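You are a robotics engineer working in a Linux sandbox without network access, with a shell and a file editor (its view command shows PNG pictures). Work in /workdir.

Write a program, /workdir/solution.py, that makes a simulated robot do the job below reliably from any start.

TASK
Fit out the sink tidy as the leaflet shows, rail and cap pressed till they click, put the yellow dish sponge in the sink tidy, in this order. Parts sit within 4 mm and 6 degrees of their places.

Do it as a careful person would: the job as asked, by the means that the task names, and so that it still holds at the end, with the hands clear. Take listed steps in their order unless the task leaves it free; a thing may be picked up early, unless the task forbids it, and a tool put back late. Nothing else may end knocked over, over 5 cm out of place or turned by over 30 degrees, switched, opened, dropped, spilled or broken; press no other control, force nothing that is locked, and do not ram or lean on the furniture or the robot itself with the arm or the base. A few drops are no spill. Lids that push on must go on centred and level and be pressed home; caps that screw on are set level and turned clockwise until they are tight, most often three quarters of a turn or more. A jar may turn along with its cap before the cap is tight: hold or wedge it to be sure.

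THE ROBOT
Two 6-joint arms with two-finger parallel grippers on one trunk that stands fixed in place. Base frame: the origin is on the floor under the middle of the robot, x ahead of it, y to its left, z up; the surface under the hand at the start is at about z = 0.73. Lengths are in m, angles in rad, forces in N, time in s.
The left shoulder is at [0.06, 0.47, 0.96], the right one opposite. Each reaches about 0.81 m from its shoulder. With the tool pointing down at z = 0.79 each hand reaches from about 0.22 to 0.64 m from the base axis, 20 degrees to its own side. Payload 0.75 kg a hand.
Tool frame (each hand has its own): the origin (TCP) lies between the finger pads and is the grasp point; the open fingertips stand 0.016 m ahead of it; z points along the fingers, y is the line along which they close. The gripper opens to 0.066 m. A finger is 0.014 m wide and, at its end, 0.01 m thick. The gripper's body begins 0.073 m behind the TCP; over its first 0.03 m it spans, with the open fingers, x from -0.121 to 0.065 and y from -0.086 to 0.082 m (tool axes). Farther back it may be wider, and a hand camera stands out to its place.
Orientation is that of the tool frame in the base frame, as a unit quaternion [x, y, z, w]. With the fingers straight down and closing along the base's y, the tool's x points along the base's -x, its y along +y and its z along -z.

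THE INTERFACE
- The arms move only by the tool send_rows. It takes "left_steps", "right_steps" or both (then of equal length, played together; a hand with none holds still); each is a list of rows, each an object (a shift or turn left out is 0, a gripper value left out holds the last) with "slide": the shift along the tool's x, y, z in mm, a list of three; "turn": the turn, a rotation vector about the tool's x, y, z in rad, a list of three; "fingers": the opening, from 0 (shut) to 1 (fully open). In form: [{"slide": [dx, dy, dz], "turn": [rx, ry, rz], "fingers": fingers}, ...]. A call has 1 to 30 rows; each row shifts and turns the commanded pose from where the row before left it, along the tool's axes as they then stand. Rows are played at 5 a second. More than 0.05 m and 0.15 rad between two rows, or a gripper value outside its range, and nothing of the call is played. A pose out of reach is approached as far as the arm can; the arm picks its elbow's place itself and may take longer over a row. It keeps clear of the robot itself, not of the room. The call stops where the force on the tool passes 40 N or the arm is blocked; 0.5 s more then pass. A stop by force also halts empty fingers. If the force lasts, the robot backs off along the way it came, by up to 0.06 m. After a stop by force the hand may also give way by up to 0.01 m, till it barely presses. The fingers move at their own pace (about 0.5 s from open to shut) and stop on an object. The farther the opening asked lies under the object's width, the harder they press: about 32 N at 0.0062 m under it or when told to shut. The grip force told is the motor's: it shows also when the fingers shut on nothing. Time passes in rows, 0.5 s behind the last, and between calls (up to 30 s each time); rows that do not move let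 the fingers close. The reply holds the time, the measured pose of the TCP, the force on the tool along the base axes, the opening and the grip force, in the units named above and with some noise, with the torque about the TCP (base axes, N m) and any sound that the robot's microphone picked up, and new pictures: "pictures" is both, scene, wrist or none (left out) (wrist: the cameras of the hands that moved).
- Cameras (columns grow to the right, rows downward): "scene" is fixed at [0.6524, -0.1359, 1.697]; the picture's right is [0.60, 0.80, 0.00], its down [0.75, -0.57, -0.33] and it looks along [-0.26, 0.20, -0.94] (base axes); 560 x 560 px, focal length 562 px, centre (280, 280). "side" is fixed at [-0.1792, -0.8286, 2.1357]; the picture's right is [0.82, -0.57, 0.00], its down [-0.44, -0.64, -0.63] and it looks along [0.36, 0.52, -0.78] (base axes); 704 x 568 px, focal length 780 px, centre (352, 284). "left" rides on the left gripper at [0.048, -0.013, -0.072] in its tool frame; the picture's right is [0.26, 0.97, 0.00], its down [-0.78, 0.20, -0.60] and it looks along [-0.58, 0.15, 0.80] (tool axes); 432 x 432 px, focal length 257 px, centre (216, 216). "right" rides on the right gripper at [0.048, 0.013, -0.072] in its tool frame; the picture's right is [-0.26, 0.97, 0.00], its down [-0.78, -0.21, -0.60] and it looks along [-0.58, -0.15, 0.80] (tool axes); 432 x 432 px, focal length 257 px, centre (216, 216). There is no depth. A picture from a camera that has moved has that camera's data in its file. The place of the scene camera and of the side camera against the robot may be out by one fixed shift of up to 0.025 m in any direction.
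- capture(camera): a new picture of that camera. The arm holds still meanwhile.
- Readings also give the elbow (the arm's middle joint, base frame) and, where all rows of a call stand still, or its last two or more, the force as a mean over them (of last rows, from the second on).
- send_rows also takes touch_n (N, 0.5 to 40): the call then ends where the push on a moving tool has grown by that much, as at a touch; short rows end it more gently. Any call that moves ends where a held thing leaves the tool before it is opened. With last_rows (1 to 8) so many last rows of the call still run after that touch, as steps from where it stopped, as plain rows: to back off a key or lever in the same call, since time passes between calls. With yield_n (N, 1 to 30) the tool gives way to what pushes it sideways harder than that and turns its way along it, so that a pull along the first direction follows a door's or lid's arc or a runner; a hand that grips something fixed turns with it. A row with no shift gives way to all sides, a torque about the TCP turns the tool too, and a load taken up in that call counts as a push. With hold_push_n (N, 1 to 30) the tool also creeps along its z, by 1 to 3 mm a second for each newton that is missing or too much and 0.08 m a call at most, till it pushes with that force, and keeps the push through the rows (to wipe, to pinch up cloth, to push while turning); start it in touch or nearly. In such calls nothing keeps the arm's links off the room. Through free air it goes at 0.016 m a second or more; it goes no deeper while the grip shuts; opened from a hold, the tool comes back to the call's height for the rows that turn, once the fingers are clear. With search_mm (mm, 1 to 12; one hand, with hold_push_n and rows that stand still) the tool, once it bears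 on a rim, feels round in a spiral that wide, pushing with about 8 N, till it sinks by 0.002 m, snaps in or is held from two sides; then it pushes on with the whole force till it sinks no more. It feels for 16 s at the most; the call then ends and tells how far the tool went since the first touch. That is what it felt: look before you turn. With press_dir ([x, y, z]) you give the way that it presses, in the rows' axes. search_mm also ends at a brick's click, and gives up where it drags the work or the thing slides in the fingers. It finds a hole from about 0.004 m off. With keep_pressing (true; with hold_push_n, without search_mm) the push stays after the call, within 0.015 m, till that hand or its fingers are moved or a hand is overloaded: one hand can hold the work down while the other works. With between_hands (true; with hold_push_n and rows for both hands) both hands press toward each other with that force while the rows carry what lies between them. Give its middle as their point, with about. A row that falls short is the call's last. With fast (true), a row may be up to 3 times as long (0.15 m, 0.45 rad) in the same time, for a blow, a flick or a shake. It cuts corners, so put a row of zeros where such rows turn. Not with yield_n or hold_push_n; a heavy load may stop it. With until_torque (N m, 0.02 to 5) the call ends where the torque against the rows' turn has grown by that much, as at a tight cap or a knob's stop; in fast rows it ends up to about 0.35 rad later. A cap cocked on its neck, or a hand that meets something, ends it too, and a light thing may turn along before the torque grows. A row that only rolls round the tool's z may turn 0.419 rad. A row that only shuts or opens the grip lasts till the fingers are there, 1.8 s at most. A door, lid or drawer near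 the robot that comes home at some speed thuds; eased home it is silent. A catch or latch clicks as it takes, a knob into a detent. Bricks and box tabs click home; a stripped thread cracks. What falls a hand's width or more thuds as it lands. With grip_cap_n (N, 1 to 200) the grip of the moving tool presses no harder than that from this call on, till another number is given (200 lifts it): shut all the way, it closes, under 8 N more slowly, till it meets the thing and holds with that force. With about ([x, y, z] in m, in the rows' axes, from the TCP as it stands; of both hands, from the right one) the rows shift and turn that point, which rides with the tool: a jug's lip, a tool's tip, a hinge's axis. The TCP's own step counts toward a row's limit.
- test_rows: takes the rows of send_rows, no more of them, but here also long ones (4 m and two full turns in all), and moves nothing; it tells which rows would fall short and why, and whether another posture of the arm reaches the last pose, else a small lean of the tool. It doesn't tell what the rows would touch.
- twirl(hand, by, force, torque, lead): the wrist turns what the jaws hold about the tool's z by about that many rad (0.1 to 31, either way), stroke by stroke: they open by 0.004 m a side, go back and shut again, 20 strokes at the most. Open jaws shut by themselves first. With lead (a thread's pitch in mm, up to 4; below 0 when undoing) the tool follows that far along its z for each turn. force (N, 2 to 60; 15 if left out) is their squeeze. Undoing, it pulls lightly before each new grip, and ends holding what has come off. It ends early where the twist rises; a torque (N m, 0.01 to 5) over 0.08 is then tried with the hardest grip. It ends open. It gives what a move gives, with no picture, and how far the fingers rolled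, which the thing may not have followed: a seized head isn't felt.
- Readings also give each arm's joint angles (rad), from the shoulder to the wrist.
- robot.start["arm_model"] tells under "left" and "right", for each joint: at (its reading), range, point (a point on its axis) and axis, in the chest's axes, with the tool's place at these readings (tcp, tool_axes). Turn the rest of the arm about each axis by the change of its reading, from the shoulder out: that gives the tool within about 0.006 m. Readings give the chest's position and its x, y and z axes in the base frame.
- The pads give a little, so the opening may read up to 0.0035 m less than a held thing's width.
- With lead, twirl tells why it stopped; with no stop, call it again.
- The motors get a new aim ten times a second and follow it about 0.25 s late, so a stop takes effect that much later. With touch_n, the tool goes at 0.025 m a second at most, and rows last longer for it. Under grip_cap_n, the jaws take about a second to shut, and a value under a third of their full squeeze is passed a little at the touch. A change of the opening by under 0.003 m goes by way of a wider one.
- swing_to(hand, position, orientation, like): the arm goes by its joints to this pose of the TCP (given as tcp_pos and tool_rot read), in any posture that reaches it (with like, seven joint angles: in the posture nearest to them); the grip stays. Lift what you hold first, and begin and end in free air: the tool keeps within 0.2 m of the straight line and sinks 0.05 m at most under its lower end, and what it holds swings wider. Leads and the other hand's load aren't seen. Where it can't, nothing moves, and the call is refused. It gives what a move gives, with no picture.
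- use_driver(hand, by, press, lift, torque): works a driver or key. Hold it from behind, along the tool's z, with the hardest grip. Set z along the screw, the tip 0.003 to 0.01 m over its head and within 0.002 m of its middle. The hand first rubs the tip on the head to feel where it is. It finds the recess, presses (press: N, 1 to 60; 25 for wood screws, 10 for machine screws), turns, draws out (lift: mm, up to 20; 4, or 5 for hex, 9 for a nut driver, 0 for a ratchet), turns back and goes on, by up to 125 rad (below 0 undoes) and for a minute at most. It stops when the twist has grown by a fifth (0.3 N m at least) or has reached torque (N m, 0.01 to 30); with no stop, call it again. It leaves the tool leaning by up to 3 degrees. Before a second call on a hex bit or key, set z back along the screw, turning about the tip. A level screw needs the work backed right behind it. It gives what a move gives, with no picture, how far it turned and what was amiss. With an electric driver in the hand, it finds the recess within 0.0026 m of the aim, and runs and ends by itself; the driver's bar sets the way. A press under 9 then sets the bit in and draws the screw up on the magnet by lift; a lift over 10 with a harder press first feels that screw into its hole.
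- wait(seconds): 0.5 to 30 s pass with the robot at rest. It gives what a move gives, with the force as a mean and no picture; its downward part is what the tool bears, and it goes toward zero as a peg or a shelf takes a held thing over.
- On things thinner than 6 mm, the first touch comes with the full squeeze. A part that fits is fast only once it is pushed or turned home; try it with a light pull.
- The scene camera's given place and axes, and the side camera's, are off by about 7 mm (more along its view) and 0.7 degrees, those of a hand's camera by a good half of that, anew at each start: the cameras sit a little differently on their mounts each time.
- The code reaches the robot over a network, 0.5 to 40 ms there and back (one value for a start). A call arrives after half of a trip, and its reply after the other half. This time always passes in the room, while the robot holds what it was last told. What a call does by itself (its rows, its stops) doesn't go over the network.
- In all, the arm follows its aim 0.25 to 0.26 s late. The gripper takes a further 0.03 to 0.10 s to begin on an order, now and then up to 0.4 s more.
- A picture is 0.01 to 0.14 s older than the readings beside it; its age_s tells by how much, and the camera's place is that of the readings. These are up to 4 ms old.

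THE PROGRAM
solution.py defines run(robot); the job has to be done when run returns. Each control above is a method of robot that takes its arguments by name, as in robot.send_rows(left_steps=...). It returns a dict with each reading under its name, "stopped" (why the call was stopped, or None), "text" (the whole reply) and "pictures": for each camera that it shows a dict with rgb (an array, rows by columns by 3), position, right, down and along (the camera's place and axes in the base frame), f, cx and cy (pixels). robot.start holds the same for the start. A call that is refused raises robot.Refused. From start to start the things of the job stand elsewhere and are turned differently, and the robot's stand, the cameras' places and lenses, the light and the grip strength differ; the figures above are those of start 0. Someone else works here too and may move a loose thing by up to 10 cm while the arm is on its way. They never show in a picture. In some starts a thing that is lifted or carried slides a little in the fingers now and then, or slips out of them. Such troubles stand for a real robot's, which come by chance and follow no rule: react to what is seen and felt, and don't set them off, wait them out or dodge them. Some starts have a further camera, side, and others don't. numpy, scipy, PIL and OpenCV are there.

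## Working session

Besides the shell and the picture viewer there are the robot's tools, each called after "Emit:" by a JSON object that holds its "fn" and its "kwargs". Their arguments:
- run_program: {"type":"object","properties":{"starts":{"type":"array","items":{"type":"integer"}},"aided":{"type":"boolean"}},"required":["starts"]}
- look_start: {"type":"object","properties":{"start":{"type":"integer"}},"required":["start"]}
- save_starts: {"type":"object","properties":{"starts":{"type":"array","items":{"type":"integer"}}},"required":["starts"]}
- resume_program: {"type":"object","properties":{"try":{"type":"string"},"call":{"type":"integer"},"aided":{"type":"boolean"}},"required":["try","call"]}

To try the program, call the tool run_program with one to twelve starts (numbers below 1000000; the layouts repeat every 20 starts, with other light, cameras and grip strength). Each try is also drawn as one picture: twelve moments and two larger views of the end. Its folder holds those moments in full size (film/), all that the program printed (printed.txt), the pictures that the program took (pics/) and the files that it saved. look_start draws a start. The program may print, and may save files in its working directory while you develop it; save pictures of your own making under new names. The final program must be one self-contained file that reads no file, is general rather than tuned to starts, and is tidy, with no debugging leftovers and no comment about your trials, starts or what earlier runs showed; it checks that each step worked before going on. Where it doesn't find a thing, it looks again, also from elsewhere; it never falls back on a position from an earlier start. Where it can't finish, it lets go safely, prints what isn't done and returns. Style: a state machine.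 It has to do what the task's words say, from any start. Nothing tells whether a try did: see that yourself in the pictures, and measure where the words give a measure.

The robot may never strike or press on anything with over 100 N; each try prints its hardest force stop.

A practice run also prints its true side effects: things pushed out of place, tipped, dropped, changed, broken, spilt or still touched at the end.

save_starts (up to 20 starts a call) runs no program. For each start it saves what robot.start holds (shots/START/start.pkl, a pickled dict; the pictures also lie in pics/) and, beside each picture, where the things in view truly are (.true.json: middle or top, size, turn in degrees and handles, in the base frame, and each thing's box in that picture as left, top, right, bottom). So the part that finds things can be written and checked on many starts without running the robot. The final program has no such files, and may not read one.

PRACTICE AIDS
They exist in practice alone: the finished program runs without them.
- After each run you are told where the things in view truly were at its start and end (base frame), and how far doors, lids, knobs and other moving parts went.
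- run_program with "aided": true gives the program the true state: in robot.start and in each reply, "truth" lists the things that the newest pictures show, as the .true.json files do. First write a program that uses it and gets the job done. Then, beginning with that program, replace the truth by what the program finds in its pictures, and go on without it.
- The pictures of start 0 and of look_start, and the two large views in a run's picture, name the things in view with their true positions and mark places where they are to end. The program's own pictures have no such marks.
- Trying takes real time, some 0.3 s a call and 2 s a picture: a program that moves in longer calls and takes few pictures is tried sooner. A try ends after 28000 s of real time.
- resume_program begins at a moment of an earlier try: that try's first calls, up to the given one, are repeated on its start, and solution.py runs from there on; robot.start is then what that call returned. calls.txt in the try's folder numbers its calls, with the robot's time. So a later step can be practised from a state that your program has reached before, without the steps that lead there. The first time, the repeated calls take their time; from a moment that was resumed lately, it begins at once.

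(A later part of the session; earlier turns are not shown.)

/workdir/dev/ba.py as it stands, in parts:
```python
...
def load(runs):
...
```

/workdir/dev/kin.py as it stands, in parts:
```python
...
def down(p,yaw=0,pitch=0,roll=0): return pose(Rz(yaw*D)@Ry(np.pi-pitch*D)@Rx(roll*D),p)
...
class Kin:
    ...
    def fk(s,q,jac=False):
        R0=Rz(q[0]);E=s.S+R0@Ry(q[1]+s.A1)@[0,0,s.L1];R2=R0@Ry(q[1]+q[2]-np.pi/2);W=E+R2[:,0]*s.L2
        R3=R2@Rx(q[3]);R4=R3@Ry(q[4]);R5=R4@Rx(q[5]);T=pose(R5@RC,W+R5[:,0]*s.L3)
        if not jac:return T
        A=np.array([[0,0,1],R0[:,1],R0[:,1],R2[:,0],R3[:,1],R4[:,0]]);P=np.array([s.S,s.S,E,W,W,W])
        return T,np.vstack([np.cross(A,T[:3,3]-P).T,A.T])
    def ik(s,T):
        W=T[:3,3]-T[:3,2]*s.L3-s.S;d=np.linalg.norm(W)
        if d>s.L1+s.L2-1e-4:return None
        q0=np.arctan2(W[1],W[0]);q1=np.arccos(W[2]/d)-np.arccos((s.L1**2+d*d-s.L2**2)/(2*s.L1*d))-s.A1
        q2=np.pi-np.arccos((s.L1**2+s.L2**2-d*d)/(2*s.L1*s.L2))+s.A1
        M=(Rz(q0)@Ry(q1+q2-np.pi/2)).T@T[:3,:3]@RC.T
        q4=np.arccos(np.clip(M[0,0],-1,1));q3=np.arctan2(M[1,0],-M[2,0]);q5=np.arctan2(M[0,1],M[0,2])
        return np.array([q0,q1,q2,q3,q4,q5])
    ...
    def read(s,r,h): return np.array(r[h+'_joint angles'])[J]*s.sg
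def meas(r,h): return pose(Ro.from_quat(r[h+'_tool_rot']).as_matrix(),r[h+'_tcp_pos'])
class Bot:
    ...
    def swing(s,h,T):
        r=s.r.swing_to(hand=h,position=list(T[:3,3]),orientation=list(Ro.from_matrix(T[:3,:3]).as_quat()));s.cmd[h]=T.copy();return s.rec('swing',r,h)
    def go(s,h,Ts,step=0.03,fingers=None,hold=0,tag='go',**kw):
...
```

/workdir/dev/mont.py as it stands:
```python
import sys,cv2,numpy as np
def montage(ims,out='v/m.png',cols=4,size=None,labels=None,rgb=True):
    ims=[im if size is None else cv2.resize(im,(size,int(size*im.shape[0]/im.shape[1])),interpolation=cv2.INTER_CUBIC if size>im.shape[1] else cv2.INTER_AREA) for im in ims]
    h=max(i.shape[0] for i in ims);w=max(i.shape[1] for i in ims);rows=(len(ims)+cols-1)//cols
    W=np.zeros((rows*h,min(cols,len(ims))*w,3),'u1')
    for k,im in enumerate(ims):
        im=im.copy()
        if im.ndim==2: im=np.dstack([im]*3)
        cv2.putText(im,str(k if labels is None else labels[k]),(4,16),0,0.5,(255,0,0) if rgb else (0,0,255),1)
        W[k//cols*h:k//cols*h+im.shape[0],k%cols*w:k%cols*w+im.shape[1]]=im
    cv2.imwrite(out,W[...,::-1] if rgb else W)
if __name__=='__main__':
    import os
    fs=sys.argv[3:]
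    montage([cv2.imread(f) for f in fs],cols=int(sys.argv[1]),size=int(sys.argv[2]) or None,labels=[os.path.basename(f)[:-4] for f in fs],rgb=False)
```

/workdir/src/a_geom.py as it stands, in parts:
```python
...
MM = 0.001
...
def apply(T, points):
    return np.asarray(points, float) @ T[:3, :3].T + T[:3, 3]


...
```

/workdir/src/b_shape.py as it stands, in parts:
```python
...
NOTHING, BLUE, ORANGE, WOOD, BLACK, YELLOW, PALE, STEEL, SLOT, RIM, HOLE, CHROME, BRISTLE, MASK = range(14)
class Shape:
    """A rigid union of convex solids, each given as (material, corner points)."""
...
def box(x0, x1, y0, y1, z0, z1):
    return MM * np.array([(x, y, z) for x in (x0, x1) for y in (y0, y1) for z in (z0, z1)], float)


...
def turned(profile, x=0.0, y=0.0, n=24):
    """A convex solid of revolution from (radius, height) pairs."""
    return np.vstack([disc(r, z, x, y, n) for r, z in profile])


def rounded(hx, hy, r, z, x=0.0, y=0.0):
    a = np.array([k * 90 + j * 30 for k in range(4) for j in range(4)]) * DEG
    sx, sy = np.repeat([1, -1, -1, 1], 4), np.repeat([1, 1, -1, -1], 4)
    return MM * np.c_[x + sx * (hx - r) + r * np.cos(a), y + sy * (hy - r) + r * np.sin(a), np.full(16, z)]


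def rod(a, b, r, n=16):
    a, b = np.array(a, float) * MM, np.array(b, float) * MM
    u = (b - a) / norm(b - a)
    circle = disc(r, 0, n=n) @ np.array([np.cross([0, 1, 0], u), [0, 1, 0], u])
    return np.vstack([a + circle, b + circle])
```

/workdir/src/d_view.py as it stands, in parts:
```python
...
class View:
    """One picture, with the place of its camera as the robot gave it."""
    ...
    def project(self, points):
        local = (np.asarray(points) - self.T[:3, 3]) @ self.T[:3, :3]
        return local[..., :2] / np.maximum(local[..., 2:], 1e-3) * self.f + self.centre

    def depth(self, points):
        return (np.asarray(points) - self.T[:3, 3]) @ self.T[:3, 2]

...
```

```bash
cd /workdir && cat runs/009_start13/printed.txt
```

```text
--- 0.6
big   [ 2.1  0.2  5.   5.  -5.2 -7.3] [  3. -20.   2.   0.  -8.  -5.]
big   [ 0.3  0.1 -0.3  2.7 -3.6 -1.3] [  3. -17.  -5.   0.   2.  -6.]
big   [-1.3 -1.3 -1.6 -4.6  3.2  4.9] [  3. -17. -11.   0.   1.  -1.]
big   [-0.2  0.  -0.1 -2.  -0.3  4.9] [  3. -17.  -9.   0.   1.   2.]
big   [-0.1  0.1 -0.1 -2.  -0.3  2.9] [  3. -17.  -9.   2.   1.   3.]
big   [-0.1  0.1 -0.1 -2.  -0.3  2.6] [  3. -17.  -9.   3.   1.   5.]
small [-1.4  0.8 -1.4 -0.7  3.9  0.6] [  1. -19.  -9.   1.   1.   5.]
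small [-1.2  0.5 -1.2 -0.7  3.9  0.6] [ -1. -21.  -9.  -2.   1.   5.]
small [ 0.  -0.  -0.5  1.6  2.3 -1.3] [  0. -21. -10.  -5.   1.   5.]
small [ 0.8 -1.7 -0.1 -7.9 -1.4 -3.3] [  0. -21. -10.   2.   1.   5.]
small [ 0.6 -0.4 -0.1 -2.  -0.3 -5.3] [  2. -21. -10.   3.  -0.   1.]
down  [ 0.8  1.   3.5  4.6 -3.2 -3.3] [  2. -18.  -4.   2.  -2.  -2.]
down  [ 0.4  0.4  0.3  2.7 -3.6 -1.3] [  2. -15.  -9.   2.   6.  -3.]
down  [-1.5 -0.  -0.7 -3.4  7.5  2.6] [  2. -16.  -9.   2.   1.  -1.]
down  [ 0.1  0.6  1.5 -0.3  2.   0.6] [  2. -16.  -4.   1.  -4.  -0.]
--- 0.6
big   [-2.6 -0.4 -4.5 -3.1 10.2 -6.4] [ -1. -18. -13.   3.  -4. -11.]
big   [-0.1  1.5  0.1 -0.7 -5.3  8.2] [ -3. -19. -12.   3.  -4.  -2.]
big   [ 0.4  1.1  0.3  2.  -2.   2.7] [ -3. -19. -12.   1.  -3.  -0.]
big   [ 0.1  0.4 -0.3  2.9 -1.2 -1.5] [ -3. -19. -14.   1.   2.  -3.]
big   [-0.2  0.  -0.6  0.5  0.1 -1.9] [ -3. -19. -14.   1.   3.  -6.]
big   [-0.1  0.  -0.4  0.5  0.1 -1.9] [ -3. -19. -15.   1.   4.  -8.]
small [-0.   0.3 -1.4 -4.7  0.7  1. ] [ -4. -23. -15.   4.   1.  -8.]
small [-0.6 -0.5 -1.7 -4.8  6.7  3.8] [ -4. -25. -14.  -1.  -5.  -8.]
small [ 0.5 -0.6 -1.2 -3.8  3.   3.5] [ -4. -28. -14.  -2.  -8.  -3.]
small [ 0.7 -0.8 -0.9 -3.8  1.   5.2] [ -2. -30. -13.  -3.  -8.   5.]
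small [ 1.1 -0.8 -0.   1.   0.3 -3.7] [ -1. -31. -12.  -3.  -8.   1.]
down  [ 2.4 -0.2  3.2  5.5 -9.1 -3.4] [  2. -28. -11.  -3.   0.   1.]
down  [ 1.   0.5  6.   3.5 -5.6  0.6] [  2. -22.  -3.  -4.  -5.   1.]
down  [-0.7 -1.   2.2 -1.3 -2.4 -0.6] [  2. -13. -13.  -4.  -1.  -2.]
down  [-0.7 -0.9 -1.  -7.7  4.5  0.3] [  2. -15. -13.  -1.  -8.  -2.]
--- 0.6
big   [  2.7   3.9   2.    8.  -16.   12. ] [ -5. -14.  -6.   2.   2.   2.]
big   [-1.   0.1  0.  -2.   0.  -4. ] [ -8. -14.  -7.   4.   1.  -6.]
big   [-0.4 -0.8 -0.2  4.   4.  -2. ] [ -2. -13. -10.   4.   1.   1.]
big   [-0.6 -1.1 -0.1  2.   4.  -6. ] [  1. -11. -12.   1.   1.   0.]
big   [ 0.  -0.7  0.   4.   2.  -6. ] [  6. -10. -14.  -4.   1.   0.]
big   [-0.6  0.7  0.3 -4.  -2.  10. ] [ -1.  -9. -13.   2.   1.   0.]
small [-0.7  0.4  0.2 -2.   4.   4. ] [ -2. -11. -10.   1.  -4.   3.]
small [ 0.9  1.4  1.   4.  -6.  -4. ] [ -5. -11.  -8.   1.  -0.  -4.]
small [ 0.2 -0.2  0.5  0.   0.  -4. ] [ -3. -11.  -7.   1.  -2.  -6.]
small [-0.2 -0.5  0.1  0.   2.   0. ] [ -3. -11.  -7.   1.  -4.  -3.]
small [ 1.   0.2  0.2  4.  -6.   0. ] [ -2. -11.  -7.   1.   3.  -2.]
down  [-0.8 -0.9  0.9  0.   0.   0. ] [-2. -6. -9.  1.  1. -2.]
down  [ 0.1 -0.3 -0.9  0.   2.   0. ] [ -2.  -8. -11.   1.   4.  -2.]
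down  [0.4 0.  0.3 0.  0.  0. ] [ -2.  -8. -10.   1.   4.  -2.]
down  [0.8 0.2 0.  0.  0.  0. ] [ -2. -10.  -8.   1.   5.  -2.]
--- 0.6
big   [ -0.8  -3.2  -8.3 -20.2  15.8  -2.5] [ -0. -20.  -7.  -2. -12.   1.]
big   [ 1.5  0.  -5.5 -2.3  3.2  0.1] [  2. -31.  -4.  -2.  -5.   3.]
big   [-0.9 -0.6 -4.  -3.   3.7 -4.1] [  1. -33. -13.   5.   0.  -7.]
big   [-1.7  0.  -2.1 -7.5  6.5  1.4] [  1. -37.  -8.   0. -11.  -3.]
big   [-1.8  0.4 -0.7 -3.7  4.3  4.3] [ -1. -36.  -8.   0. -14.  -3.]
big   [ 0.3  1.3  1.   2.7 -5.2  2.1] [ -3. -36.  -6.   5.  -9.  -5.]
small [ 0.8  0.1  0.8  3.  -3.   0.7] [ -3. -32. -12.   5.  -9.  -6.]
small [ 1.   0.3  1.1  3.5 -2.6 -1.2] [ -3. -32. -12.   5.  -8.  -6.]
small [ 0.9  0.3  1.2  3.5 -2.6 -1.2] [ -3. -32. -10.   5.  -6.  -6.]
small [ 0.5 -0.1  0.8 -0.1 -1.2  2.1] [ -3. -32.  -8.   5.  -7.  -6.]
small [ 0.1 -0.2  0.5  2.1  1.3  1.2] [ -3. -32.  -9.   5.  -7.  -3.]
down  [ 1.2  1.5  5.9 11.4 -6.2  2.4] [ -3. -27.  -5.   2.  -2.   0.]
down  [ 0.3  0.1  5.2  2.4 -3.4  2.5] [ -3. -20.  -4.   2.  -5.   3.]
down  [ 0.1 -0.4  0.4 -2.   5.4 -1.3] [ -3. -20.  -1.  -1. -11.   3.]
down  [ 0.9  0.4  0.3  3.5  0.2 -3. ] [ -3. -21.  -0.   1.  -6.  -3.]
--- 0.9
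big   [ 1.   2.6 -0.1  0.7 -3.9  2.6] [ -3. -31.   3.   2.  -2.  -1.]
big   [-2.7 -1.  -0.7 -7.3  6.8  2.6] [ -5. -27.  -5.   2.  -2.  -1.]
big   [ 0.5 -1.6  0.1  2.   0.3 -5.3] [ -2. -23. -12.   2.   2.  -1.]
big   [ 0.4 -1.4  0.2  1.6  2.3 -5.3] [  2. -22. -14.  -1.   1.  -2.]
big   [-0.4  1.6  3.  -0.6 -8.2  4.9] [ -4. -20.  -7.   6.   1.  -4.]
big   [-1.3 -0.2  0.1  2.9  6.6 -1.3] [ -2. -17. -12.  -1.   1.  -4.]
small [ 1.4 -1.1 -3.2 -5.   5.2  2.9] [  1. -22. -14.  -1.   5.   2.]
small [-0.7  0.9  0.4 -3.9 -0.7  4.9] [ -3. -24. -10.  -1.   5.   2.]
small [-1.2  0.1 -0.  -3.9 -0.7  0.6] [ -6. -22. -14.   2.   5.   2.]
small [ 1.1 -1.4  0.4  1.6  2.3 -7.3] [ -2. -22. -14.  -1.   4.   0.]
small [ 0.3 -0.6  0.3 -3.9 -0.7  0.6] [ -2. -22. -14.   2.   4.   0.]
down  [-0.3  0.2  2.2  0.3 -2.   0.6] [ -2. -17. -15.   3.   3.   0.]
down  [-0.3  0.8  2.   3.9  0.7 -1.3] [ -2. -14. -14.   3.   3.   0.]
down  [-0.4  0.4 -0.3 -0.3  2.   0.6] [ -2. -14. -15.   2.   4.   0.]
down  [-0.2  0.3 -0.  -0.3  2.  -1.3] [ -2. -14. -15.   2.   5.   0.]
--- 0.9
big   [ 0.4 -2.7  0.8 -1.6  6.6 -8.5] [  2. -12. -13.   1.  -6.  -4.]
big   [-0.9  2.3 -0.4 -4.6 -3.8  5. ] [ -4. -15. -13.   8.  -4.  -6.]
big   [-1.2  1.  -2.8 -3.8  3.   3.5] [ -6. -18. -15.   8.  -4.  -6.]
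big   [ 0.3 -0.9 -2.5 -0.6  6.4 -3.8] [ -4. -22. -14.   8.  -4.  -6.]
big   [ 1.5 -0.3  1.2  1.2 -6.2  2. ] [ -2. -22. -14.   9.   1.  -6.]
big   [-2.2  0.8 -1.4  5.4 12.   0.3] [ -2. -22. -16.  -5.  -3.  -2.]
small [-0.3  0.3  0.4 -1.  -0.3  3.7] [ -2. -19. -20.  -3.  -1.  -1.]
small [ 0.8 -0.6  0.7 -3.2 -2.9 -1.1] [ -2. -19. -20.  -3.  -1.  -4.]
small [ 1.3 -0.3  1.  -3.1 -5.4  1.1] [ -2. -19. -16.   2.  -1.  -3.]
small [-0.6 -0.8  0.1 -3.   3.7 -0.7] [ -2. -19. -17.   1.  -1.  -3.]
small [-0.5 -0.6  0.5 -3.   3.7 -0.7] [ -2. -18. -17.   1.  -8.  -3.]
down  [ 1.3  0.3  3.3  1.7 -6.1  0.1] [ -2. -15. -14.   1.  -5.  -3.]
down  [ 0.5  0.4  1.2  2.9 -1.2 -1.5] [ -2. -14. -15.   0.  -2.  -4.]
down  [ 0.3 -0.5  0.5 -5.2  2.6  1.1] [ -2. -14. -10.   1.  -9.  -4.]
down  [-0.2  0.1 -0.4 -1.5  3.6  2.1] [ -2. -15. -11.   1.  -9.  -1.]
--- 0.9
big   [  0.9   2.3   3.5  10.  -14.    0. ] [-7. -5. -9.  1. -4. -5.]
big   [-0.2 -1.6 -1.4 -2.   6.  -2. ] [ -1.  -8. -11.   1.  -5.  -0.]
big   [ 1.2 -0.7  1.9  4.  -8.  -4. ] [  2.  -1. -11.   4.  -5.  -3.]
big   [-1.   1.6 -0.7  4.   6.   8. ] [ -0.  -5. -11.  -4.  -6.  -3.]
big   [ 0.   0.5  0.8 -0.  -4.   8. ] [ -4.  -2. -11.  -0.  -6.  -1.]
big   [-0.5  0.1 -1.9 -6.   4.  -4. ] [ -7.  -8. -11.   3.  -6.  -9.]
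small [ 0.6  0.4  0.3  4.  -2.  -2. ] [ -5.  -8. -11.  -0.  -6.  -8.]
small [0.4 0.3 0.5 2.  0.  0. ] [ -4.  -8. -11.  -2.  -7.  -8.]
small [0.4 0.3 0.4 2.  0.  4. ] [-4. -8. -9. -3. -7. -2.]
small [ 1.4 -1.2  0.3 -6.  -6.   6. ] [-4. -8. -8.  7. -7. -1.]
small [ 0.5  0.1  0.2  0.   0.  -6. ] [-4. -8. -8.  6. -7. -6.]
down  [ 0.2  0.2 -0.6  4.  -2.  -6. ] [ -4.  -7. -12.   6.   1.  -9.]
down  [ 0.8  0.5  0.1 -0.   4.   6. ] [ -3. -12.  -7.   3.  -2.  -0.]
down  [ 0.1  0.2  0.3  0.   4.  -2. ] [ -3. -13.  -5.   2.  -4.  -1.]
down  [-0.2  0.   1.   2.   0.  -4. ] [ -3. -10.  -6.   0.  -4.  -1.]
--- 0.9
big   [ -1.3  -2.4  -8.6 -14.3  11.9   0.6] [ -1. -17. -14.  -3.  -8.   2.]
big   [ 1.4 -0.5 -3.7 -0.3 -4.4 -3. ] [ -1. -22. -18.   8.   4.  -7.]
big   [ 0.1 -0.3 -1.  -0.6 -2.6 -2.6] [ -2. -23. -20.  12.   6. -11.]
big   [-1.8  0.4  0.2 -3.7  4.3  4.3] [ -2. -23. -17.   4.  -4.  -2.]
big   [ 1.6  0.5  2.2  8.  -2.6  4.2] [  1. -22. -17.  -5.   4.   8.]
big   [-0.2 -0.8 -0.6 -5.2  1.2 -3.2] [ -0. -22. -16.   5.  -2.  -2.]
small [-1.7  1.4  1.4  1.  -0.5 -1.7] [ -4. -21. -13.   5.  -6.  -5.]
small [ 1.1  0.2  1.   5.7 -4.2 -1. ] [ -2. -20. -13.   4.   2.  -4.]
small [-0.4 -2.1 -1.6 -9.1  4.4  0.4] [ -2. -20. -13.   4.  -7.  -4.]
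small [ 1.2 -0.1  1.6  5.4 -2.3 -0.6] [ -2. -18. -14.   4.  -2.  -4.]
small [-0.  -0.9  0.2 -0.2  5.7 -0.8] [ -0. -17. -14.  -3.  -8.  -4.]
down  [ 0.9 -0.5  0.8 -2.4 -4.7  5.1] [  1. -15. -17.   0.  -3.   1.]
down  [-0.1 -0.5 -2.1 -4.2  2.9 -0.4] [  1. -17. -18.   0.  -4.  -1.]
down  [ 0.9 -0.1 -1.2 -4.9 -0.7 -3.6] [  1. -22. -13.   0.  -7.  -9.]
down  [ 0.9  0.7  3.2  0.6 -3.6  2. ] [  1. -22.  -9.  -1.  -8.  -3.]
```

```bash
cd /workdir && cat dev/kin.py > solution.py && cat >> solution.py <<'E'
def run(robot):
    b=Bot(robot);h='right';k=b.kin[h];out=[]
    b.swing('left',down((0.3,0.45,1.05),-20))
    T=down((0.40,-0.1,0.95),20,0)
    b.swing(h,T);q0=k.ik(T)
    def show(tag,r):
        M=meas(r,h);print(tag,((k.ik(b.cmd[h])-q0)*1e3).round(0),((k.read(r,h)-q0)*1e3).round(0),((M[:3,3]-T[:3,3])*1e3).round(1),r[h+'_torque'])
    d=np.zeros(6)
    for j in (5,3,4):
        for i in range(16): d[j]+=.002;show('j%d'%j,b.go(h,k.fk(q0+d)))
    for i in range(14): d[0]+=.002;show('j0',b.go(h,k.fk(q0+d)))
    for i in range(14): d[3]+=.002;show('j3 hold',b.go(h,k.fk(q0+d),hold=4))
    for i in range(14):
        d[3]+=.002;b.go(h,k.fk(q0+d-[0,0,0,.03,.03,.03]));show('j3 back',b.go(h,k.fk(q0+d)))
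    for i in range(14):
        d[3]+=.002;show('j3 swing',b.swing(h,k.fk(q0+d)))
E
```

```text
(no output)
```

Emit:
{"fn": "run_program", "kwargs": {"starts": [13]}}

```text
start 13: the program ran to its end; ended at 103 s after 120 calls; force stops 0; side effects: none; picture: runs/010_start13/film.png
truly, at the start (base frame, m): sink tidy middle [0.308, -0.002, 0.748], turned -89.0 degrees; drain grid middle [0.474, 0.061, 0.76], turned -90.0 degrees; soap bottle middle [0.268, -0.224, 0.783], turned -82.0 degrees; pot brush middle [0.354, -0.227, 0.769], turned 133.0 degrees; cloth rail middle [0.476, -0.255, 0.799], turned -91.0 degrees; soap cap middle [0.228, -0.325, 0.743], turned -137.0 degrees; dish sponge middle [0.335, 0.262, 0.75]; sink tidy top [0.299, 0.029, 0.741], turned -89.0 degrees; rail block middle [0.476, -0.255, 0.75], turned -91.0 degrees; steel bowl middle [0.338, 0.304, 0.767], turned -95.0 degrees; dish sponge middle [0.342, 0.346, 0.75]; leaflet middle [0.646, 0.033, 0.863], turned -90.0 degrees
truly, at the end (base frame, m): sink tidy middle [0.308, -0.002, 0.748], turned -89.0 degrees; drain grid middle [0.474, 0.061, 0.76], turned -90.0 degrees; soap bottle middle [0.268, -0.224, 0.783], turned -82.0 degrees; pot brush middle [0.354, -0.227, 0.769], turned 133.0 degrees; cloth rail middle [0.476, -0.255, 0.799], turned -91.0 degrees; soap cap middle [0.228, -0.325, 0.743], turned -137.0 degrees; dish sponge middle [0.335, 0.262, 0.75]; sink tidy top [0.299, 0.029, 0.741], turned -89.0 degrees; rail block middle [0.476, -0.255, 0.75], turned -91.0 degrees; dish sponge middle [0.342, 0.346, 0.75]; leaflet middle [0.646, 0.033, 0.863], turned -90.0 degrees; steel bowl middle [0.338, 0.304, 0.767], turned -95.0 degrees
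 back [28. -0.  0. 70. 32. 32.] [25. 19.  4. 66. 39. 18.] [-25.4  10.4  -9.7] [0.02, -0.1, 0.07]
j3 back [28. -0.  0. 72. 32. 32.] [25. 19.  4. 66. 39. 20.] [-25.4  10.3  -9.5] [-0.01, -0.08, 0.09]
j3 back [28. -0.  0. 74. 32. 32.] [25. 19.  4. 68. 39. 20.] [-25.7  10.8  -9.7] [0.02, -0.13, 0.09]
j3 back [28. -0.  0. 76. 32. 32.] [25. 19.  4. 70. 39. 18.] [-25.9  11.   -9.6] [0.02, -0.13, 0.06]
j3 back [28. -0.  0. 78. 32. 32.] [25. 19.  4. 75. 39. 18.] [-26.8  11.4  -9.4] [0.01, -0.07, 0.11]
j3 back [28. -0.  0. 80. 32. 32.] [25. 19.  4. 75. 35. 22.] [-26.3  12.2  -9.7] [0.01, -0.1, 0.1]
j3 back [28. -0.  0. 82. 32. 32.] [25. 19.  4. 77. 35. 24.] [-26.4  12.1  -9.5] [0.06, -0.13, 0.06]
j3 back [28. -0.  0. 84. 32. 32.] [25. 19.  4. 77. 37. 20.] [-27.3  11.8  -9.6] [0.01, -0.13, 0.07]
j3 back [28. -0.  0. 86. 32. 32.] [25. 19.  4. 82. 42. 22.] [-28.2  11.8  -9.4] [0.01, -0.11, 0.08]
j3 back [28. -0.  0. 88. 32. 32.] [25. 19.  4. 87. 39. 18.] [-28.5  13.1  -9.3] [0.01, -0.11, 0.1]
j3 swing [28. -0.  0. 90. 32. 32.] [25. 19.  4. 87. 35. 25.] [-28.3  13.6  -9.3] [-0.07, 0.06, 0.14]
j3 swing [28. -0.  0. 92. 32. 32.] [25. 19.  4. 87. 33. 27.] [-28.1  13.8  -9.2] [-0.02, -0.01, 0.07]
j3 swing [28. -0.  0. 94. 32. 32.] [25. 19.  4. 87. 33. 27.] [-28.1  13.9  -9.3] [-0.04, 0.0, 0.07]
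j3 swing [28. -0.  0. 96. 32. 32.] [25. 19.  4. 96. 33. 27.] [-29.4  14.9  -9.2] [-0.04, -0.08, 0.01]
j3 swing [28. -0.  0. 98. 32. 32.] [25. 19.  4. 96. 35. 27.] [-29.7  14.7  -9.2] [0.0, -0.15, 0.03]
j3 swing [ 28.  -0.   0. 100.  32.  32.] [25. 19.  4. 96. 35. 27.] [-29.7  14.8  -9.2] [0.0, -0.09, 0.03]
j3 swing [ 28.  -0.   0. 102.  32.  32.] [25. 19.  4. 96. 35. 27.] [-29.7  14.8  -9.2] [-0.04, -0.1, 0.03]
j3 swing [ 28.  -0.   0. 104.  32.  32.] [25. 19.  4. 96. 35. 27.] [-29.7  14.8  -9.2] [-0.01, -0.11, -0.01]
j3 swing [ 28.  -0.   0. 106.  32.  32.] [ 25.  19.   4. 103.  40.  27.] [-31.3  15.1  -8.9] [0.02, -0.12, 0.01]
j3 swing [ 28.  -0.   0. 108.  32.  32.] [ 25.  19.   4. 103.  40.  27.] [-31.3  15.2  -8.8] [-0.14, 0.01, 0.06]
j3 swing [ 28.  -0.   0. 110.  32.  32.] [ 25.  19.   4. 103.  40.  27.] [-31.3  15.3  -8.8] [-0.09, 0.0, 0.09]
j3 swing [ 28.  -0.   0. 112.  32.  32.] [ 25.  19.   4. 110.  33.  29.] [-31.4  17.1  -8.9] [-0.13, -0.03, 0.08]
j3 swing [ 28.  -0.   0. 114.  32.  32.] [ 25.  19.   4. 110.  32.  31.] [-31.4  17.3  -9.2] [-0.11, -0.01, 0.1]
j3 swing [ 28.  -0.   0. 116.  32.  32.] [ 25.  19.   4. 110.  32.  32.] [-31.4  17.3  -9.2] [0.03, -0.15, 0.09]
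```

```bash
cd /workdir && cat runs/010_start13/printed.txt
```

```text
j5 [0. 0. 0. 0. 0. 2.] [-1. 10. 16. -2.  4.  1.] [-3.1 -3.8 -9.4] [-0.05, 0.11, -0.08]
j5 [0. 0. 0. 0. 0. 4.] [-1. 10. 16. -2.  2.  1.] [-3.  -3.7 -9.4] [-0.12, 0.02, -0.01]
j5 [0. 0. 0. 0. 0. 6.] [-1. 10. 15. -2.  2.  1.] [-2.9 -3.6 -9.4] [-0.06, 0.04, -0.01]
j5 [0. 0. 0. 0. 0. 8.] [-1. 10. 15. -2.  2.  1.] [-2.8 -3.5 -9.3] [-0.1, 0.03, 0.0]
j5 [ 0.  0.  0.  0.  0. 10.] [-1. 10. 15. -2.  2.  4.] [-2.7 -3.4 -9.3] [-0.1, -0.01, 0.08]
j5 [ 0.  0.  0.  0.  0. 12.] [-1. 10. 15. -2.  2.  4.] [-2.6 -3.3 -9.3] [-0.05, 0.04, 0.07]
j5 [ 0.  0.  0.  0.  0. 14.] [-1. 10. 15. -2.  2.  4.] [-2.5 -3.2 -9.3] [-0.12, 0.07, 0.09]
j5 [ 0.  0.  0.  0.  0. 16.] [-1. 10. 13. -2.  2.  4.] [-2.4 -3.2 -9.3] [-0.08, 0.01, 0.06]
j5 [ 0.  0.  0.  0.  0. 18.] [-1. 12. 13. -2.  2.  4.] [-2.4 -3.1 -9.2] [-0.1, 0.02, 0.08]
j5 [ 0.  0.  0.  0.  0. 20.] [-1. 12. 13. -2. -2. 15.] [-1.8 -2.4 -9. ] [-0.1, 0.02, 0.07]
j5 [ 0.  0.  0.  0.  0. 22.] [-1. 12. 13. -2. -2. 15.] [-1.7 -2.4 -9. ] [-0.12, 0.03, 0.09]
j5 [ 0.  0.  0.  0.  0. 24.] [-1. 12. 13. -2. -3. 15.] [-1.7 -2.4 -9. ] [-0.09, 0.04, 0.13]
j5 [ 0.  0.  0.  0.  0. 26.] [-1. 12. 13. -2. -3. 15.] [-1.7 -2.4 -9.1] [-0.09, 0.02, 0.07]
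j5 [ 0.  0.  0.  0.  0. 28.] [-1. 12. 13. -2. -3. 15.] [-1.7 -2.4 -9.1] [-0.05, 0.02, 0.08]
j5 [ 0.  0.  0.  0.  0. 30.] [-1. 12. 13.  0.  2. 17.] [-2.3 -2.8 -9.1] [0.06, -0.12, 0.08]
j5 [ 0.  0.  0.  0.  0. 32.] [-1. 12. 13.  0.  2. 18.] [-2.3 -2.8 -9.1] [0.05, -0.12, 0.11]
j3 [ 0.  0.  0.  2.  0. 32.] [-1. 12. 11.  0.  2. 18.] [-2.3 -2.7 -9.1] [0.02, -0.11, 0.11]
j3 [ 0.  0.  0.  4.  0. 32.] [-1. 14. 11.  0.  4. 20.] [-2.6 -2.9 -9.6] [-0.06, -0.08, 0.13]
j3 [ 0.  0.  0.  6.  0. 32.] [-1. 14. 11.  0. -0. 25.] [-2.2 -2.4 -9.6] [-0.01, -0.01, 0.08]
j3 [ 0.  0.  0.  8.  0. 32.] [-1. 14. 11.  0. -0. 25.] [-2.2 -2.4 -9.7] [-0.02, -0.04, 0.06]
j3 [ 0.  0.  0. 10.  0. 32.] [-1. 14. 11.  9.  5. 27.] [-4.1 -1.6 -9.7] [0.02, -0.11, 0.1]
j3 [ 0.  0.  0. 12.  0. 32.] [-1. 14. 11. 10.  5. 27.] [-4.  -1.5 -9.6] [-0.02, -0.1, 0.08]
j3 [ 0.  0.  0. 14.  0. 32.] [-1. 14.  9. 10.  5. 27.] [-4.  -1.4 -9.6] [-0.03, -0.12, 0.06]
j3 [ 0.  0.  0. 16.  0. 32.] [-1. 14.  9. 10.  5. 29.] [-3.9 -1.3 -9.5] [0.01, -0.07, 0.06]
j3 [ 0.  0.  0. 18.  0. 32.] [-1. 14.  9. 17. -3. 29.] [-3.7  0.7 -9.5] [-0.02, -0.1, 0.0]
j3 [ 0.  0.  0. 20.  0. 32.] [-1. 14.  9. 17. -0. 29.] [-4.1  0.2 -9.5] [0.02, -0.1, 0.04]
j3 [ 0.  0.  0. 22.  0. 32.] [-1. 14.  9. 17. -0. 29.] [-4.1  0.2 -9.6] [0.04, -0.07, 0.0]
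j3 [ 0.  0.  0. 24.  0. 32.] [-1. 14.  9. 17.  2. 29.] [-4.5 -0.1 -9.4] [0.02, -0.11, -0.02]
j3 [ 0.  0.  0. 26.  0. 32.] [-1. 14.  9. 26.  2. 29.] [-5.9  1.3 -9.6] [-0.04, -0.08, -0.04]
j3 [ 0.  0.  0. 28.  0. 32.] [-1. 14.  9. 26.  5. 29.] [-6.4  0.8 -9.6] [0.01, -0.09, -0.06]
j3 [ 0.  0.  0. 30.  0. 32.] [-1. 14.  9. 28.  5. 29.] [-6.3  0.8 -9.6] [0.0, -0.09, -0.08]
j3 [ 0.  0.  0. 32.  0. 32.] [-1. 16.  9. 28.  5. 29.] [-6.3  0.9 -9.6] [-0.02, -0.04, -0.01]
j4 [ 0.  0.  0. 32.  2. 32.] [-1. 16.  9. 28.  5. 29.] [-6.3  0.9 -9.6] [-0.07, -0.06, 0.01]
j4 [ 0.  0.  0. 32.  4. 32.] [-1. 16.  9. 28.  5. 29.] [-6.3  0.9 -9.6] [-0.03, -0.09, -0.06]
j4 [ 0.  0.  0. 32.  6. 32.] [-1. 16.  9. 28.  9. 27.] [-7.   0.3 -9.6] [0.01, -0.12, 0.01]
j4 [ 0.  0.  0. 32.  8. 32.] [-1. 16.  8. 28. 11. 27.] [-7.   0.3 -9.6] [-0.01, -0.12, 0.01]
j4 [ 0.  0.  0. 32. 10. 32.] [-1. 16.  8. 28. 11. 27.] [-7.   0.3 -9.6] [0.0, -0.1, 0.04]
j4 [ 0.  0.  0. 32. 12. 32.] [-1. 16.  8. 30. 14. 27.] [-7.6 -0.1 -9.8] [0.02, -0.13, -0.01]
j4 [ 0.  0.  0. 32. 14. 32.] [-1. 16.  8. 30. 14. 27.] [-7.6 -0.1 -9.8] [-0.07, -0.03, -0.02]
j4 [ 0.  0.  0. 32. 16. 32.] [-1. 16.  8. 30. 16. 27.] [-8.1 -0.3 -9.7] [-0.01, -0.11, -0.07]
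j4 [ 0.  0.  0. 32. 18. 32.] [-1. 16.  8. 30. 18. 27.] [-8.1 -0.3 -9.7] [-0.01, -0.05, -0.01]
j4 [ 0.  0.  0. 32. 20. 32.] [-1. 16.  8. 31. 19. 27.] [-8.6 -0.7 -9.7] [-0.01, -0.1, -0.06]
j4 [ 0.  0.  0. 32. 22. 32.] [-1. 16.  8. 31. 19. 27.] [-8.4 -0.5 -9.8] [-0.15, -0.02, -0.03]
j4 [ 0.  0.  0. 32. 24. 32.] [-1. 16.  9. 31. 18. 27.] [-8.4 -0.5 -9.9] [-0.11, 0.03, -0.06]
j4 [ 0.  0.  0. 32. 26. 32.] [-1. 16.  9. 31. 18. 27.] [ -8.4  -0.6 -10. ] [-0.12, 0.04, -0.03]
j4 [ 0.  0.  0. 32. 28. 32.] [-1. 16.  9. 33. 30. 27.] [-10.5  -2.1  -9.8] [-0.01, -0.13, -0.04]
j4 [ 0.  0.  0. 32. 30. 32.] [-1. 16.  9. 33. 32. 27.] [-10.8  -2.4  -9.8] [0.04, -0.14, -0.04]
j4 [ 0.  0.  0. 32. 32. 32.] [-1. 16.  9. 33. 32. 27.] [-10.8  -2.4  -9.8] [-0.05, -0.06, -0.06]
j0 [ 2.  0.  0. 32. 32. 32.] [-1. 16.  9. 33. 32. 27.] [-10.7  -2.4  -9.8] [0.03, -0.15, 0.0]
j0 [ 4.  0.  0. 32. 32. 32.] [-1. 16.  8. 35. 32. 27.] [-10.7  -2.4  -9.8] [-0.08, -0.01, 0.02]
j0 [ 6.  0.  0. 32. 32. 32.] [-1. 16.  8. 30. 42. 27.] [-11.4  -3.9  -9.7] [0.02, -0.02, 0.0]
j0 [ 8.  0.  0. 32. 32. 32.] [-1. 16.  8. 31. 39. 27.] [-11.4  -3.3  -9.5] [-0.11, -0.01, 0.0]
j0 [10.  0.  0. 32. 32. 32.] [ 1. 17.  8. 31. 39. 27.] [-11.7  -2.9  -9.5] [-0.06, -0.03, 0.01]
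j0 [12.  0.  0. 32. 32. 32.] [ 5. 17.  8. 31. 39. 27.] [-12.8  -1.6  -9.5] [-0.03, -0.05, 0.05]
j0 [14.  0.  0. 32. 32. 32.] [ 6. 17.  6. 31. 39. 27.] [-13.2  -1.1  -9.5] [-0.05, 0.02, -0.01]
j0 [16.  0.  0. 32. 32. 32.] [10. 17.  6. 31. 39. 27.] [-14.4  -0.1  -9.6] [-0.03, -0.01, 0.04]
j0 [18.  0.  0. 32. 32. 32.] [10. 17.  6. 31. 39. 27.] [-14.7   0.3  -9.6] [-0.03, 0.01, 0.07]
j0 [20.  0.  0. 32. 32. 32.] [13. 17.  6. 31. 39. 27.] [-15.5   1.5  -9.5] [-0.01, -0.01, 0.05]
j0 [22.  0.  0. 32. 32. 32.] [13. 17.  4. 31. 39. 27.] [-15.5   1.6  -9.5] [-0.04, 0.0, 0.08]
j0 [24.  0.  0. 32. 32. 32.] [17. 17.  4. 31. 39. 27.] [-16.8   2.5  -9.6] [0.01, -0.02, 0.09]
j0 [26.  0.  0. 32. 32. 32.] [17. 17.  4. 31. 39. 27.] [-17.1   2.8  -9.6] [-0.06, 0.05, -0.03]
j0 [28. -0.  0. 32. 32. 32.] [22. 17.  4. 31. 39. 27.] [-18.6   4.7  -9.4] [-0.1, 0.03, 0.05]
j3 hold [28. -0.  0. 34. 32. 32.] [22. 17.  4. 31. 37. 27.] [-18.7   4.8  -9.4] [-0.06, 0.07, 0.07]
j3 hold [28. -0.  0. 36. 32. 32.] [22. 19.  4. 31. 37. 27.] [-18.7   5.   -9.5] [-0.09, 0.07, 0.04]
j3 hold [28. -0.  0. 38. 32. 32.] [24. 19.  4. 31. 37. 29.] [-19.3   5.7  -9.6] [-0.02, 0.0, 0.1]
j3 hold [28. -0.  0. 40. 32. 32.] [24. 19.  2. 40. 42. 29.] [-21.4   6.2  -9.3] [0.01, -0.14, 0.03]
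j3 hold [28. -0.  0. 42. 32. 32.] [24. 19.  2. 40. 42. 29.] [-21.4   6.3  -9.3] [-0.1, 0.0, 0.07]
j3 hold [28. -0.  0. 44. 32. 32.] [24. 19.  2. 40. 42. 29.] [-21.4   6.4  -9.3] [-0.11, -0.01, 0.05]
j3 hold [28. -0.  0. 46. 32. 32.] [24. 19.  2. 45. 39. 29.] [-21.8   7.8  -9.4] [-0.13, -0.03, 0.0]
j3 hold [28. -0.  0. 48. 32. 32.] [24. 19.  2. 45. 39. 29.] [-21.8   7.9  -9.4] [-0.12, 0.0, 0.01]
j3 hold [28. -0.  0. 50. 32. 32.] [24. 19.  2. 45. 37. 29.] [-21.7   8.1  -9.6] [-0.11, -0.03, 0.02]
j3 hold [28. -0.  0. 52. 32. 32.] [24. 19.  2. 45. 35. 29.] [-21.6   8.3  -9.8] [-0.13, -0.01, 0.04]
j3 hold [28. -0.  0. 54. 32. 32.] [25. 19.  4. 56. 35. 29.] [-23.    9.4  -9.8] [-0.01, -0.07, 0.03]
j3 hold [28. -0.  0. 56. 32. 32.] [25. 19.  4. 56. 35. 29.] [-23.1   9.4  -9.9] [-0.01, -0.07, 0.01]
j3 hold [28. -0.  0. 58. 32. 32.] [25. 19.  4. 56. 39. 29.] [-23.5   8.9  -9.8] [0.0, -0.1, 0.01]
j3 hold [28. -0.  0. 60. 32. 32.] [25. 19.  4. 56. 39. 29.] [-23.5   9.   -9.8] [0.05, -0.11, 0.03]
j3 back [28. -0.  0. 62. 32. 32.] [25. 19.  4. 59. 39. 24.] [-23.9   9.4  -9.7] [0.02, -0.13, 0.04]
j3 back [28. -0.  0. 64. 32. 32.] [25. 19.  2. 61. 37. 24.] [-24.   10.2  -9.6] [0.0, -0.12, 0.09]
j3 back [28. -0.  0. 66. 32. 32.] [25. 19.  4. 65. 33. 22.] [-24.8  10.9  -9.9] [-0.04, -0.13, 0.08]
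j3 back [28. -0.  0. 68. 32. 32.] [25. 19.  4. 65. 33. 24.] [-24.4  10.7  -9.9] [0.0, -0.1, 0.09]
j3 back [28. -0.  0. 70. 32. 32.] [25. 19.  4. 66. 39. 18.] [-25.4  10.4  -9.7] [0.02, -0.1, 0.07]
j3 back [28. -0.  0. 72. 32. 32.] [25. 19.  4. 66. 39. 20.] [-25.4  10.3  -9.5] [-0.01, -0.08, 0.09]
j3 back [28. -0.  0. 74. 32. 32.] [25. 19.  4. 68. 39. 20.] [-25.7  10.8  -9.7] [0.02, -0.13, 0.09]
j3 back [28. -0.  0. 76. 32. 32.] [25. 19.  4. 70. 39. 18.] [-25.9  11.   -9.6] [0.02, -0.13, 0.06]
j3 back [28. -0.  0. 78. 32. 32.] [25. 19.  4. 75. 39. 18.] [-26.8  11.4  -9.4] [0.01, -0.07, 0.11]
j3 back [28. -0.  0. 80. 32. 32.] [25. 19.  4. 75. 35. 22.] [-26.3  12.2  -9.7] [0.01, -0.1, 0.1]
j3 back [28. -0.  0. 82. 32. 32.] [25. 19.  4. 77. 35. 24.] [-26.4  12.1  -9.5] [0.06, -0.13, 0.06]
j3 back [28. -0.  0. 84. 32. 32.] [25. 19.  4. 77. 37. 20.] [-27.3  11.8  -9.6] [0.01, -0.13, 0.07]
j3 back [28. -0.  0. 86. 32. 32.] [25. 19.  4. 82. 42. 22.] [-28.2  11.8  -9.4] [0.01, -0.11, 0.08]
j3 back [28. -0.  0. 88. 32. 32.] [25. 19.  4. 87. 39. 18.] [-28.5  13.1  -9.3] [0.01, -0.11, 0.1]
j3 swing [28. -0.  0. 90. 32. 32.] [25. 19.  4. 87. 35. 25.] [-28.3  13.6  -9.3] [-0.07, 0.06, 0.14]
j3 swing [28. -0.  0. 92. 32. 32.] [25. 19.  4. 87. 33. 27.] [-28.1  13.8  -9.2] [-0.02, -0.01, 0.07]
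j3 swing [28. -0.  0. 94. 32. 32.] [25. 19.  4. 87. 33. 27.] [-28.1  13.9  -9.3] [-0.04, 0.0, 0.07]
j3 swing [28. -0.  0. 96. 32. 32.] [25. 19.  4. 96. 33. 27.] [-29.4  14.9  -9.2] [-0.04, -0.08, 0.01]
j3 swing [28. -0.  0. 98. 32. 32.] [25. 19.  4. 96. 35. 27.] [-29.7  14.7  -9.2] [0.0, -0.15, 0.03]
j3 swing [ 28.  -0.   0. 100.  32.  32.] [25. 19.  4. 96. 35. 27.] [-29.7  14.8  -9.2] [0.0, -0.09, 0.03]
j3 swing [ 28.  -0.   0. 102.  32.  32.] [25. 19.  4. 96. 35. 27.] [-29.7  14.8  -9.2] [-0.04, -0.1, 0.03]
j3 swing [ 28.  -0.   0. 104.  32.  32.] [25. 19.  4. 96. 35. 27.] [-29.7  14.8  -9.2] [-0.01, -0.11, -0.01]
j3 swing [ 28.  -0.   0. 106.  32.  32.] [ 25.  19.   4. 103.  40.  27.] [-31.3  15.1  -8.9] [0.02, -0.12, 0.01]
j3 swing [ 28.  -0.   0. 108.  32.  32.] [ 25.  19.   4. 103.  40.  27.] [-31.3  15.2  -8.8] [-0.14, 0.01, 0.06]
j3 swing [ 28.  -0.   0. 110.  32.  32.] [ 25.  19.   4. 103.  40.  27.] [-31.3  15.3  -8.8] [-0.09, 0.0, 0.09]
j3 swing [ 28.  -0.   0. 112.  32.  32.] [ 25.  19.   4. 110.  33.  29.] [-31.4  17.1  -8.9] [-0.13, -0.03, 0.08]
j3 swing [ 28.  -0.   0. 114.  32.  32.] [ 25.  19.   4. 110.  32.  31.] [-31.4  17.3  -9.2] [-0.11, -0.01, 0.1]
j3 swing [ 28.  -0.   0. 116.  32.  32.] [ 25.  19.   4. 110.  32.  32.] [-31.4  17.3  -9.2] [0.03, -0.15, 0.09]
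```

```bash
cd /workdir
cat > src/c_models.py <<'E'
# ---------------------------------------------------------------- the things, in mm

def tidy_solids():
    """Origin under the middle of the body; x points to the pockets, y to the sockets."""
    rings = [rounded(124.8, 62.2, 4, 0), rounded(128, 65.7, 5, 32.1), rounded(128, 65.7, 5, 34.1),
             rounded(126.8, 64.5, 3.8, 35.1), rounded(122.3, 59.7, 1.5, 1.5), rounded(124, 61.7, 1, 35.1)]
    pieces = [[4 * k + j for j in range(4)] for k in range(4)] + [[4 * k + 3, (4 * k + 4) % 16] for k in range(4)]
    solids = [(BLUE, np.vstack([ring[piece] for ring in rings])) for piece in pieces]
    solids += [(BLUE, box(-123, 123, -60, 60, 1.5, 3)),
               (BLUE, box(62.3, 65.9, -61, 61, 1, 34.2)), (RIM, box(62.3, 65.9, -57, 57, 34.2, 34.25)),
               (BLUE, box(64.1, 124, -1.8, 1.8, 1, 34.2)), (RIM, box(68, 120, -1.8, 1.8, 34.2, 34.25))]
    for x in (-106.2, 44.0):
        solids += [(BLUE, turned([(9, 0), (9, 34.3)], x, 73.6, 16)), (HOLE, turned([(4.2, 34.3), (4.2, 34.35)], x, 73.6, 16))]
    return solids


def grid_solids():
    solids = [(STEEL, box(-89.1, 89.1, -57.5, 57.5, 3.3, 4.8))]
    for s in (1, -1):
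        solids += [(SLOT, box(x - 1.5, x + 1.5, s * 5.2, s * 48.9, 4.8, 4.85)) for x in np.linspace(-70, 70, 11)]
        tab = [rounded(5.8 - e, 18 - e, 3.5 - e, z, s * 87) for e, z in ((2, 41.8), (0, 43.8), (0, 57.1), (2, 59.1))]
        solids += [(BLACK, np.vstack(tab)), (MASK, box(s * 84, s * 87, -16, 16, 4.8, 41.8))]
    return solids


def rail_solids():
    """Origin midway between the feet of the legs."""
    bend = [(58.7 + 16.3 * np.cos(a), 98.3 + 16.3 * np.sin(a)) for a in np.linspace(0, np.pi / 2, 4)]
    wire = [(75, 0)] + bend + [(44.8, 114.6)]
    return [(BLACK, rod((-44.8, 0, 114.6), (44.8, 0, 114.6), 7.2))] + [
        (CHROME, rod((s * a[0], 0, a[1]), (s * b[0], 0, b[1]), 3.7, 12)) for s in (1, -1) for a, b in zip(wire, wire[1:])]


def finger_solids(side):
    """In the tool frame, with the pad at y = 0."""
    tip = [(x, y, 15.6) for x in (-1.1, 8.8) for y in (-0.1, 1.6)]
    middle = [(x, y, -25) for x in (-15.3, 17) for y in (3.7, 19)]
    root = [(x, y, z) for x, z, ys in ((25, -37, (5, 19)), (30, -49, (6, 25)), (-26, -56, (7, 24)), (10, -67, (8, 24)))
            for y in ys]
    return [(BLACK, MM * np.array(tip + middle) * [1, side, 1]), (MASK, MM * np.array(middle + root) * [1, side, 1])]


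SHAPES = {name: Shape(solids) for name, solids in {
    "tidy": tidy_solids(),
    "grid": grid_solids(),
    "rail": rail_solids(),
    "block": [(WOOD, box(-94.5, 94.5, -24.8, 24.8, 0, 39.3))],
    "bottle": [(ORANGE, turned([(23.5, 0), (25.7, 3), (25.7, 37.2)])), (PALE, turned([(25.7, 37.2), (25.7, 71.6)])),
               (ORANGE, turned([(25.7, 71.6), (25.7, 78.1), (23.8, 83.5), (14.4, 92.8)])),
               (ORANGE, turned([(13.8, 92.8), (13.8, 96.9)], n=16)),
               (ORANGE, turned([(9.2, 96.9), (9.2, 105.1), (8, 106.3)], n=16))],
    "cap": [(BLACK, turned([(13.6, 0), (13.6, 16.6), (12.6, 17.6)])), (BLACK, turned([(4.5, 17.6), (3.8, 26.4)], n=12))],
    "brush": [(BRISTLE, turned([(24.6, 0), (20.8, 23.7)])),
              (WOOD, turned([(20.8, 23.7), (22.8, 26.7), (22.8, 35.8), (12.4, 43.4)])),
              (WOOD, turned([(12.4, 48.8), (18.7, 56.6), (18.6, 72.1), (11.6, 77), (4, 78)])),
              (MASK, turned([(12, 43.4), (12, 48.8)], n=12))],
    "sponge": [(YELLOW, box(-43, 43, -27, 27, 0, 32))],
    "other sponge": [(BLUE, box(-43, 43, -27, 27, 0, 32))],
    "bowl": [(CHROME, MM * np.array([(r * np.cos(b), r * np.sin(b), z) for b in (a, a + np.pi / 12)
                                     for r, z in ((98, 0), (95, 0), (124, 74), (119, 74))]))
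             for a in np.arange(24) * np.pi / 12],
    "leaflet": [(MASK, MM * np.array([(x + d, y, z) for x, z in ((0, 0), (190, 265)) for y in (-210, 210) for d in (0, 4)]))],
    "finger+": finger_solids(1),
    "finger-": finger_solids(-1),
    "gripper": [(MASK, box(-22, 22, -86, 86, -100, -73)), (MASK, box(-121, -20, -28, 28, -135, -73)),
                (MASK, box(-40, 40, -45, 45, -235, -90))],
    "lens": [(MASK, box(20, 66, -32, 32, -105, -73))],
    "forearm": [(MASK, box(-30, 300, -38, 38, -30, 30))],
    "upper arm": [(MASK, box(-35, 35, -45, 45, -30, 330))],
}.items()}
E
cat > dev/g0.py <<'E'
import sys,pickle
sys.path.insert(0,'/workdir/dev')
for f in('src/a_geom.py','src/b_shape.py','src/c_models.py','src/d_view.py'): exec(open('/workdir/'+f).read())
from mont import montage
from kin import Kin,meas
import json,glob
def wire(im,v,shape,T,z,col=(0,255,0)):
    P=v.project(apply(T,shape.points));d=v.depth(apply(T,shape.points))
    for a,b in shape.edges:
        if min(d[a],d[b])>.02: cv2.line(im,tuple(np.int32((P[a]+.5)*z)),tuple(np.int32((P[b]+.5)*z)),col,1,cv2.LINE_AA)
L=pickle.load(open('runs/006_start13/log.pkl','rb'))
ims=[]
for tag,r,*_ in L:
    if 'time_s' in r: last=r
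    if tag=='other':
        for n,p in r['pictures'].items():
            v=View(n,p);im=cv2.resize(np.uint8(255*(v.rgb/255.)**.5),None,fx=1.5,fy=1.5)
            o='left' if n=='right' else 'right'
            for s in('gripper','lens'): wire(im,v,SHAPES[s],meas(last,o),1.5)
            ims.append(im)
print([t[0] for t in L],len(ims))
montage(ims[:6],cols=3)
E
./py dev/g0.py
```

```text
['start', 'swing', 'swing', 'scene', 'go', 'cap', 'cap', 'go', 'bottle', 'bottle', 'bottle', 'go', 'brush', 'brush', 'go', 'rail', 'rail', 'rail', 'rail', 'go', 'grid', 'grid', 'tidy', 'go', 'go', 'grid', 'grid', 'tidy', 'tidy', 'go', 'sponge', 'go', 'self', 'other', 'self', 'other', 'self', 'other', 'self', 'other', 'self', 'other', 'self', 'self', 'self', 'self', 'self'] 5
```

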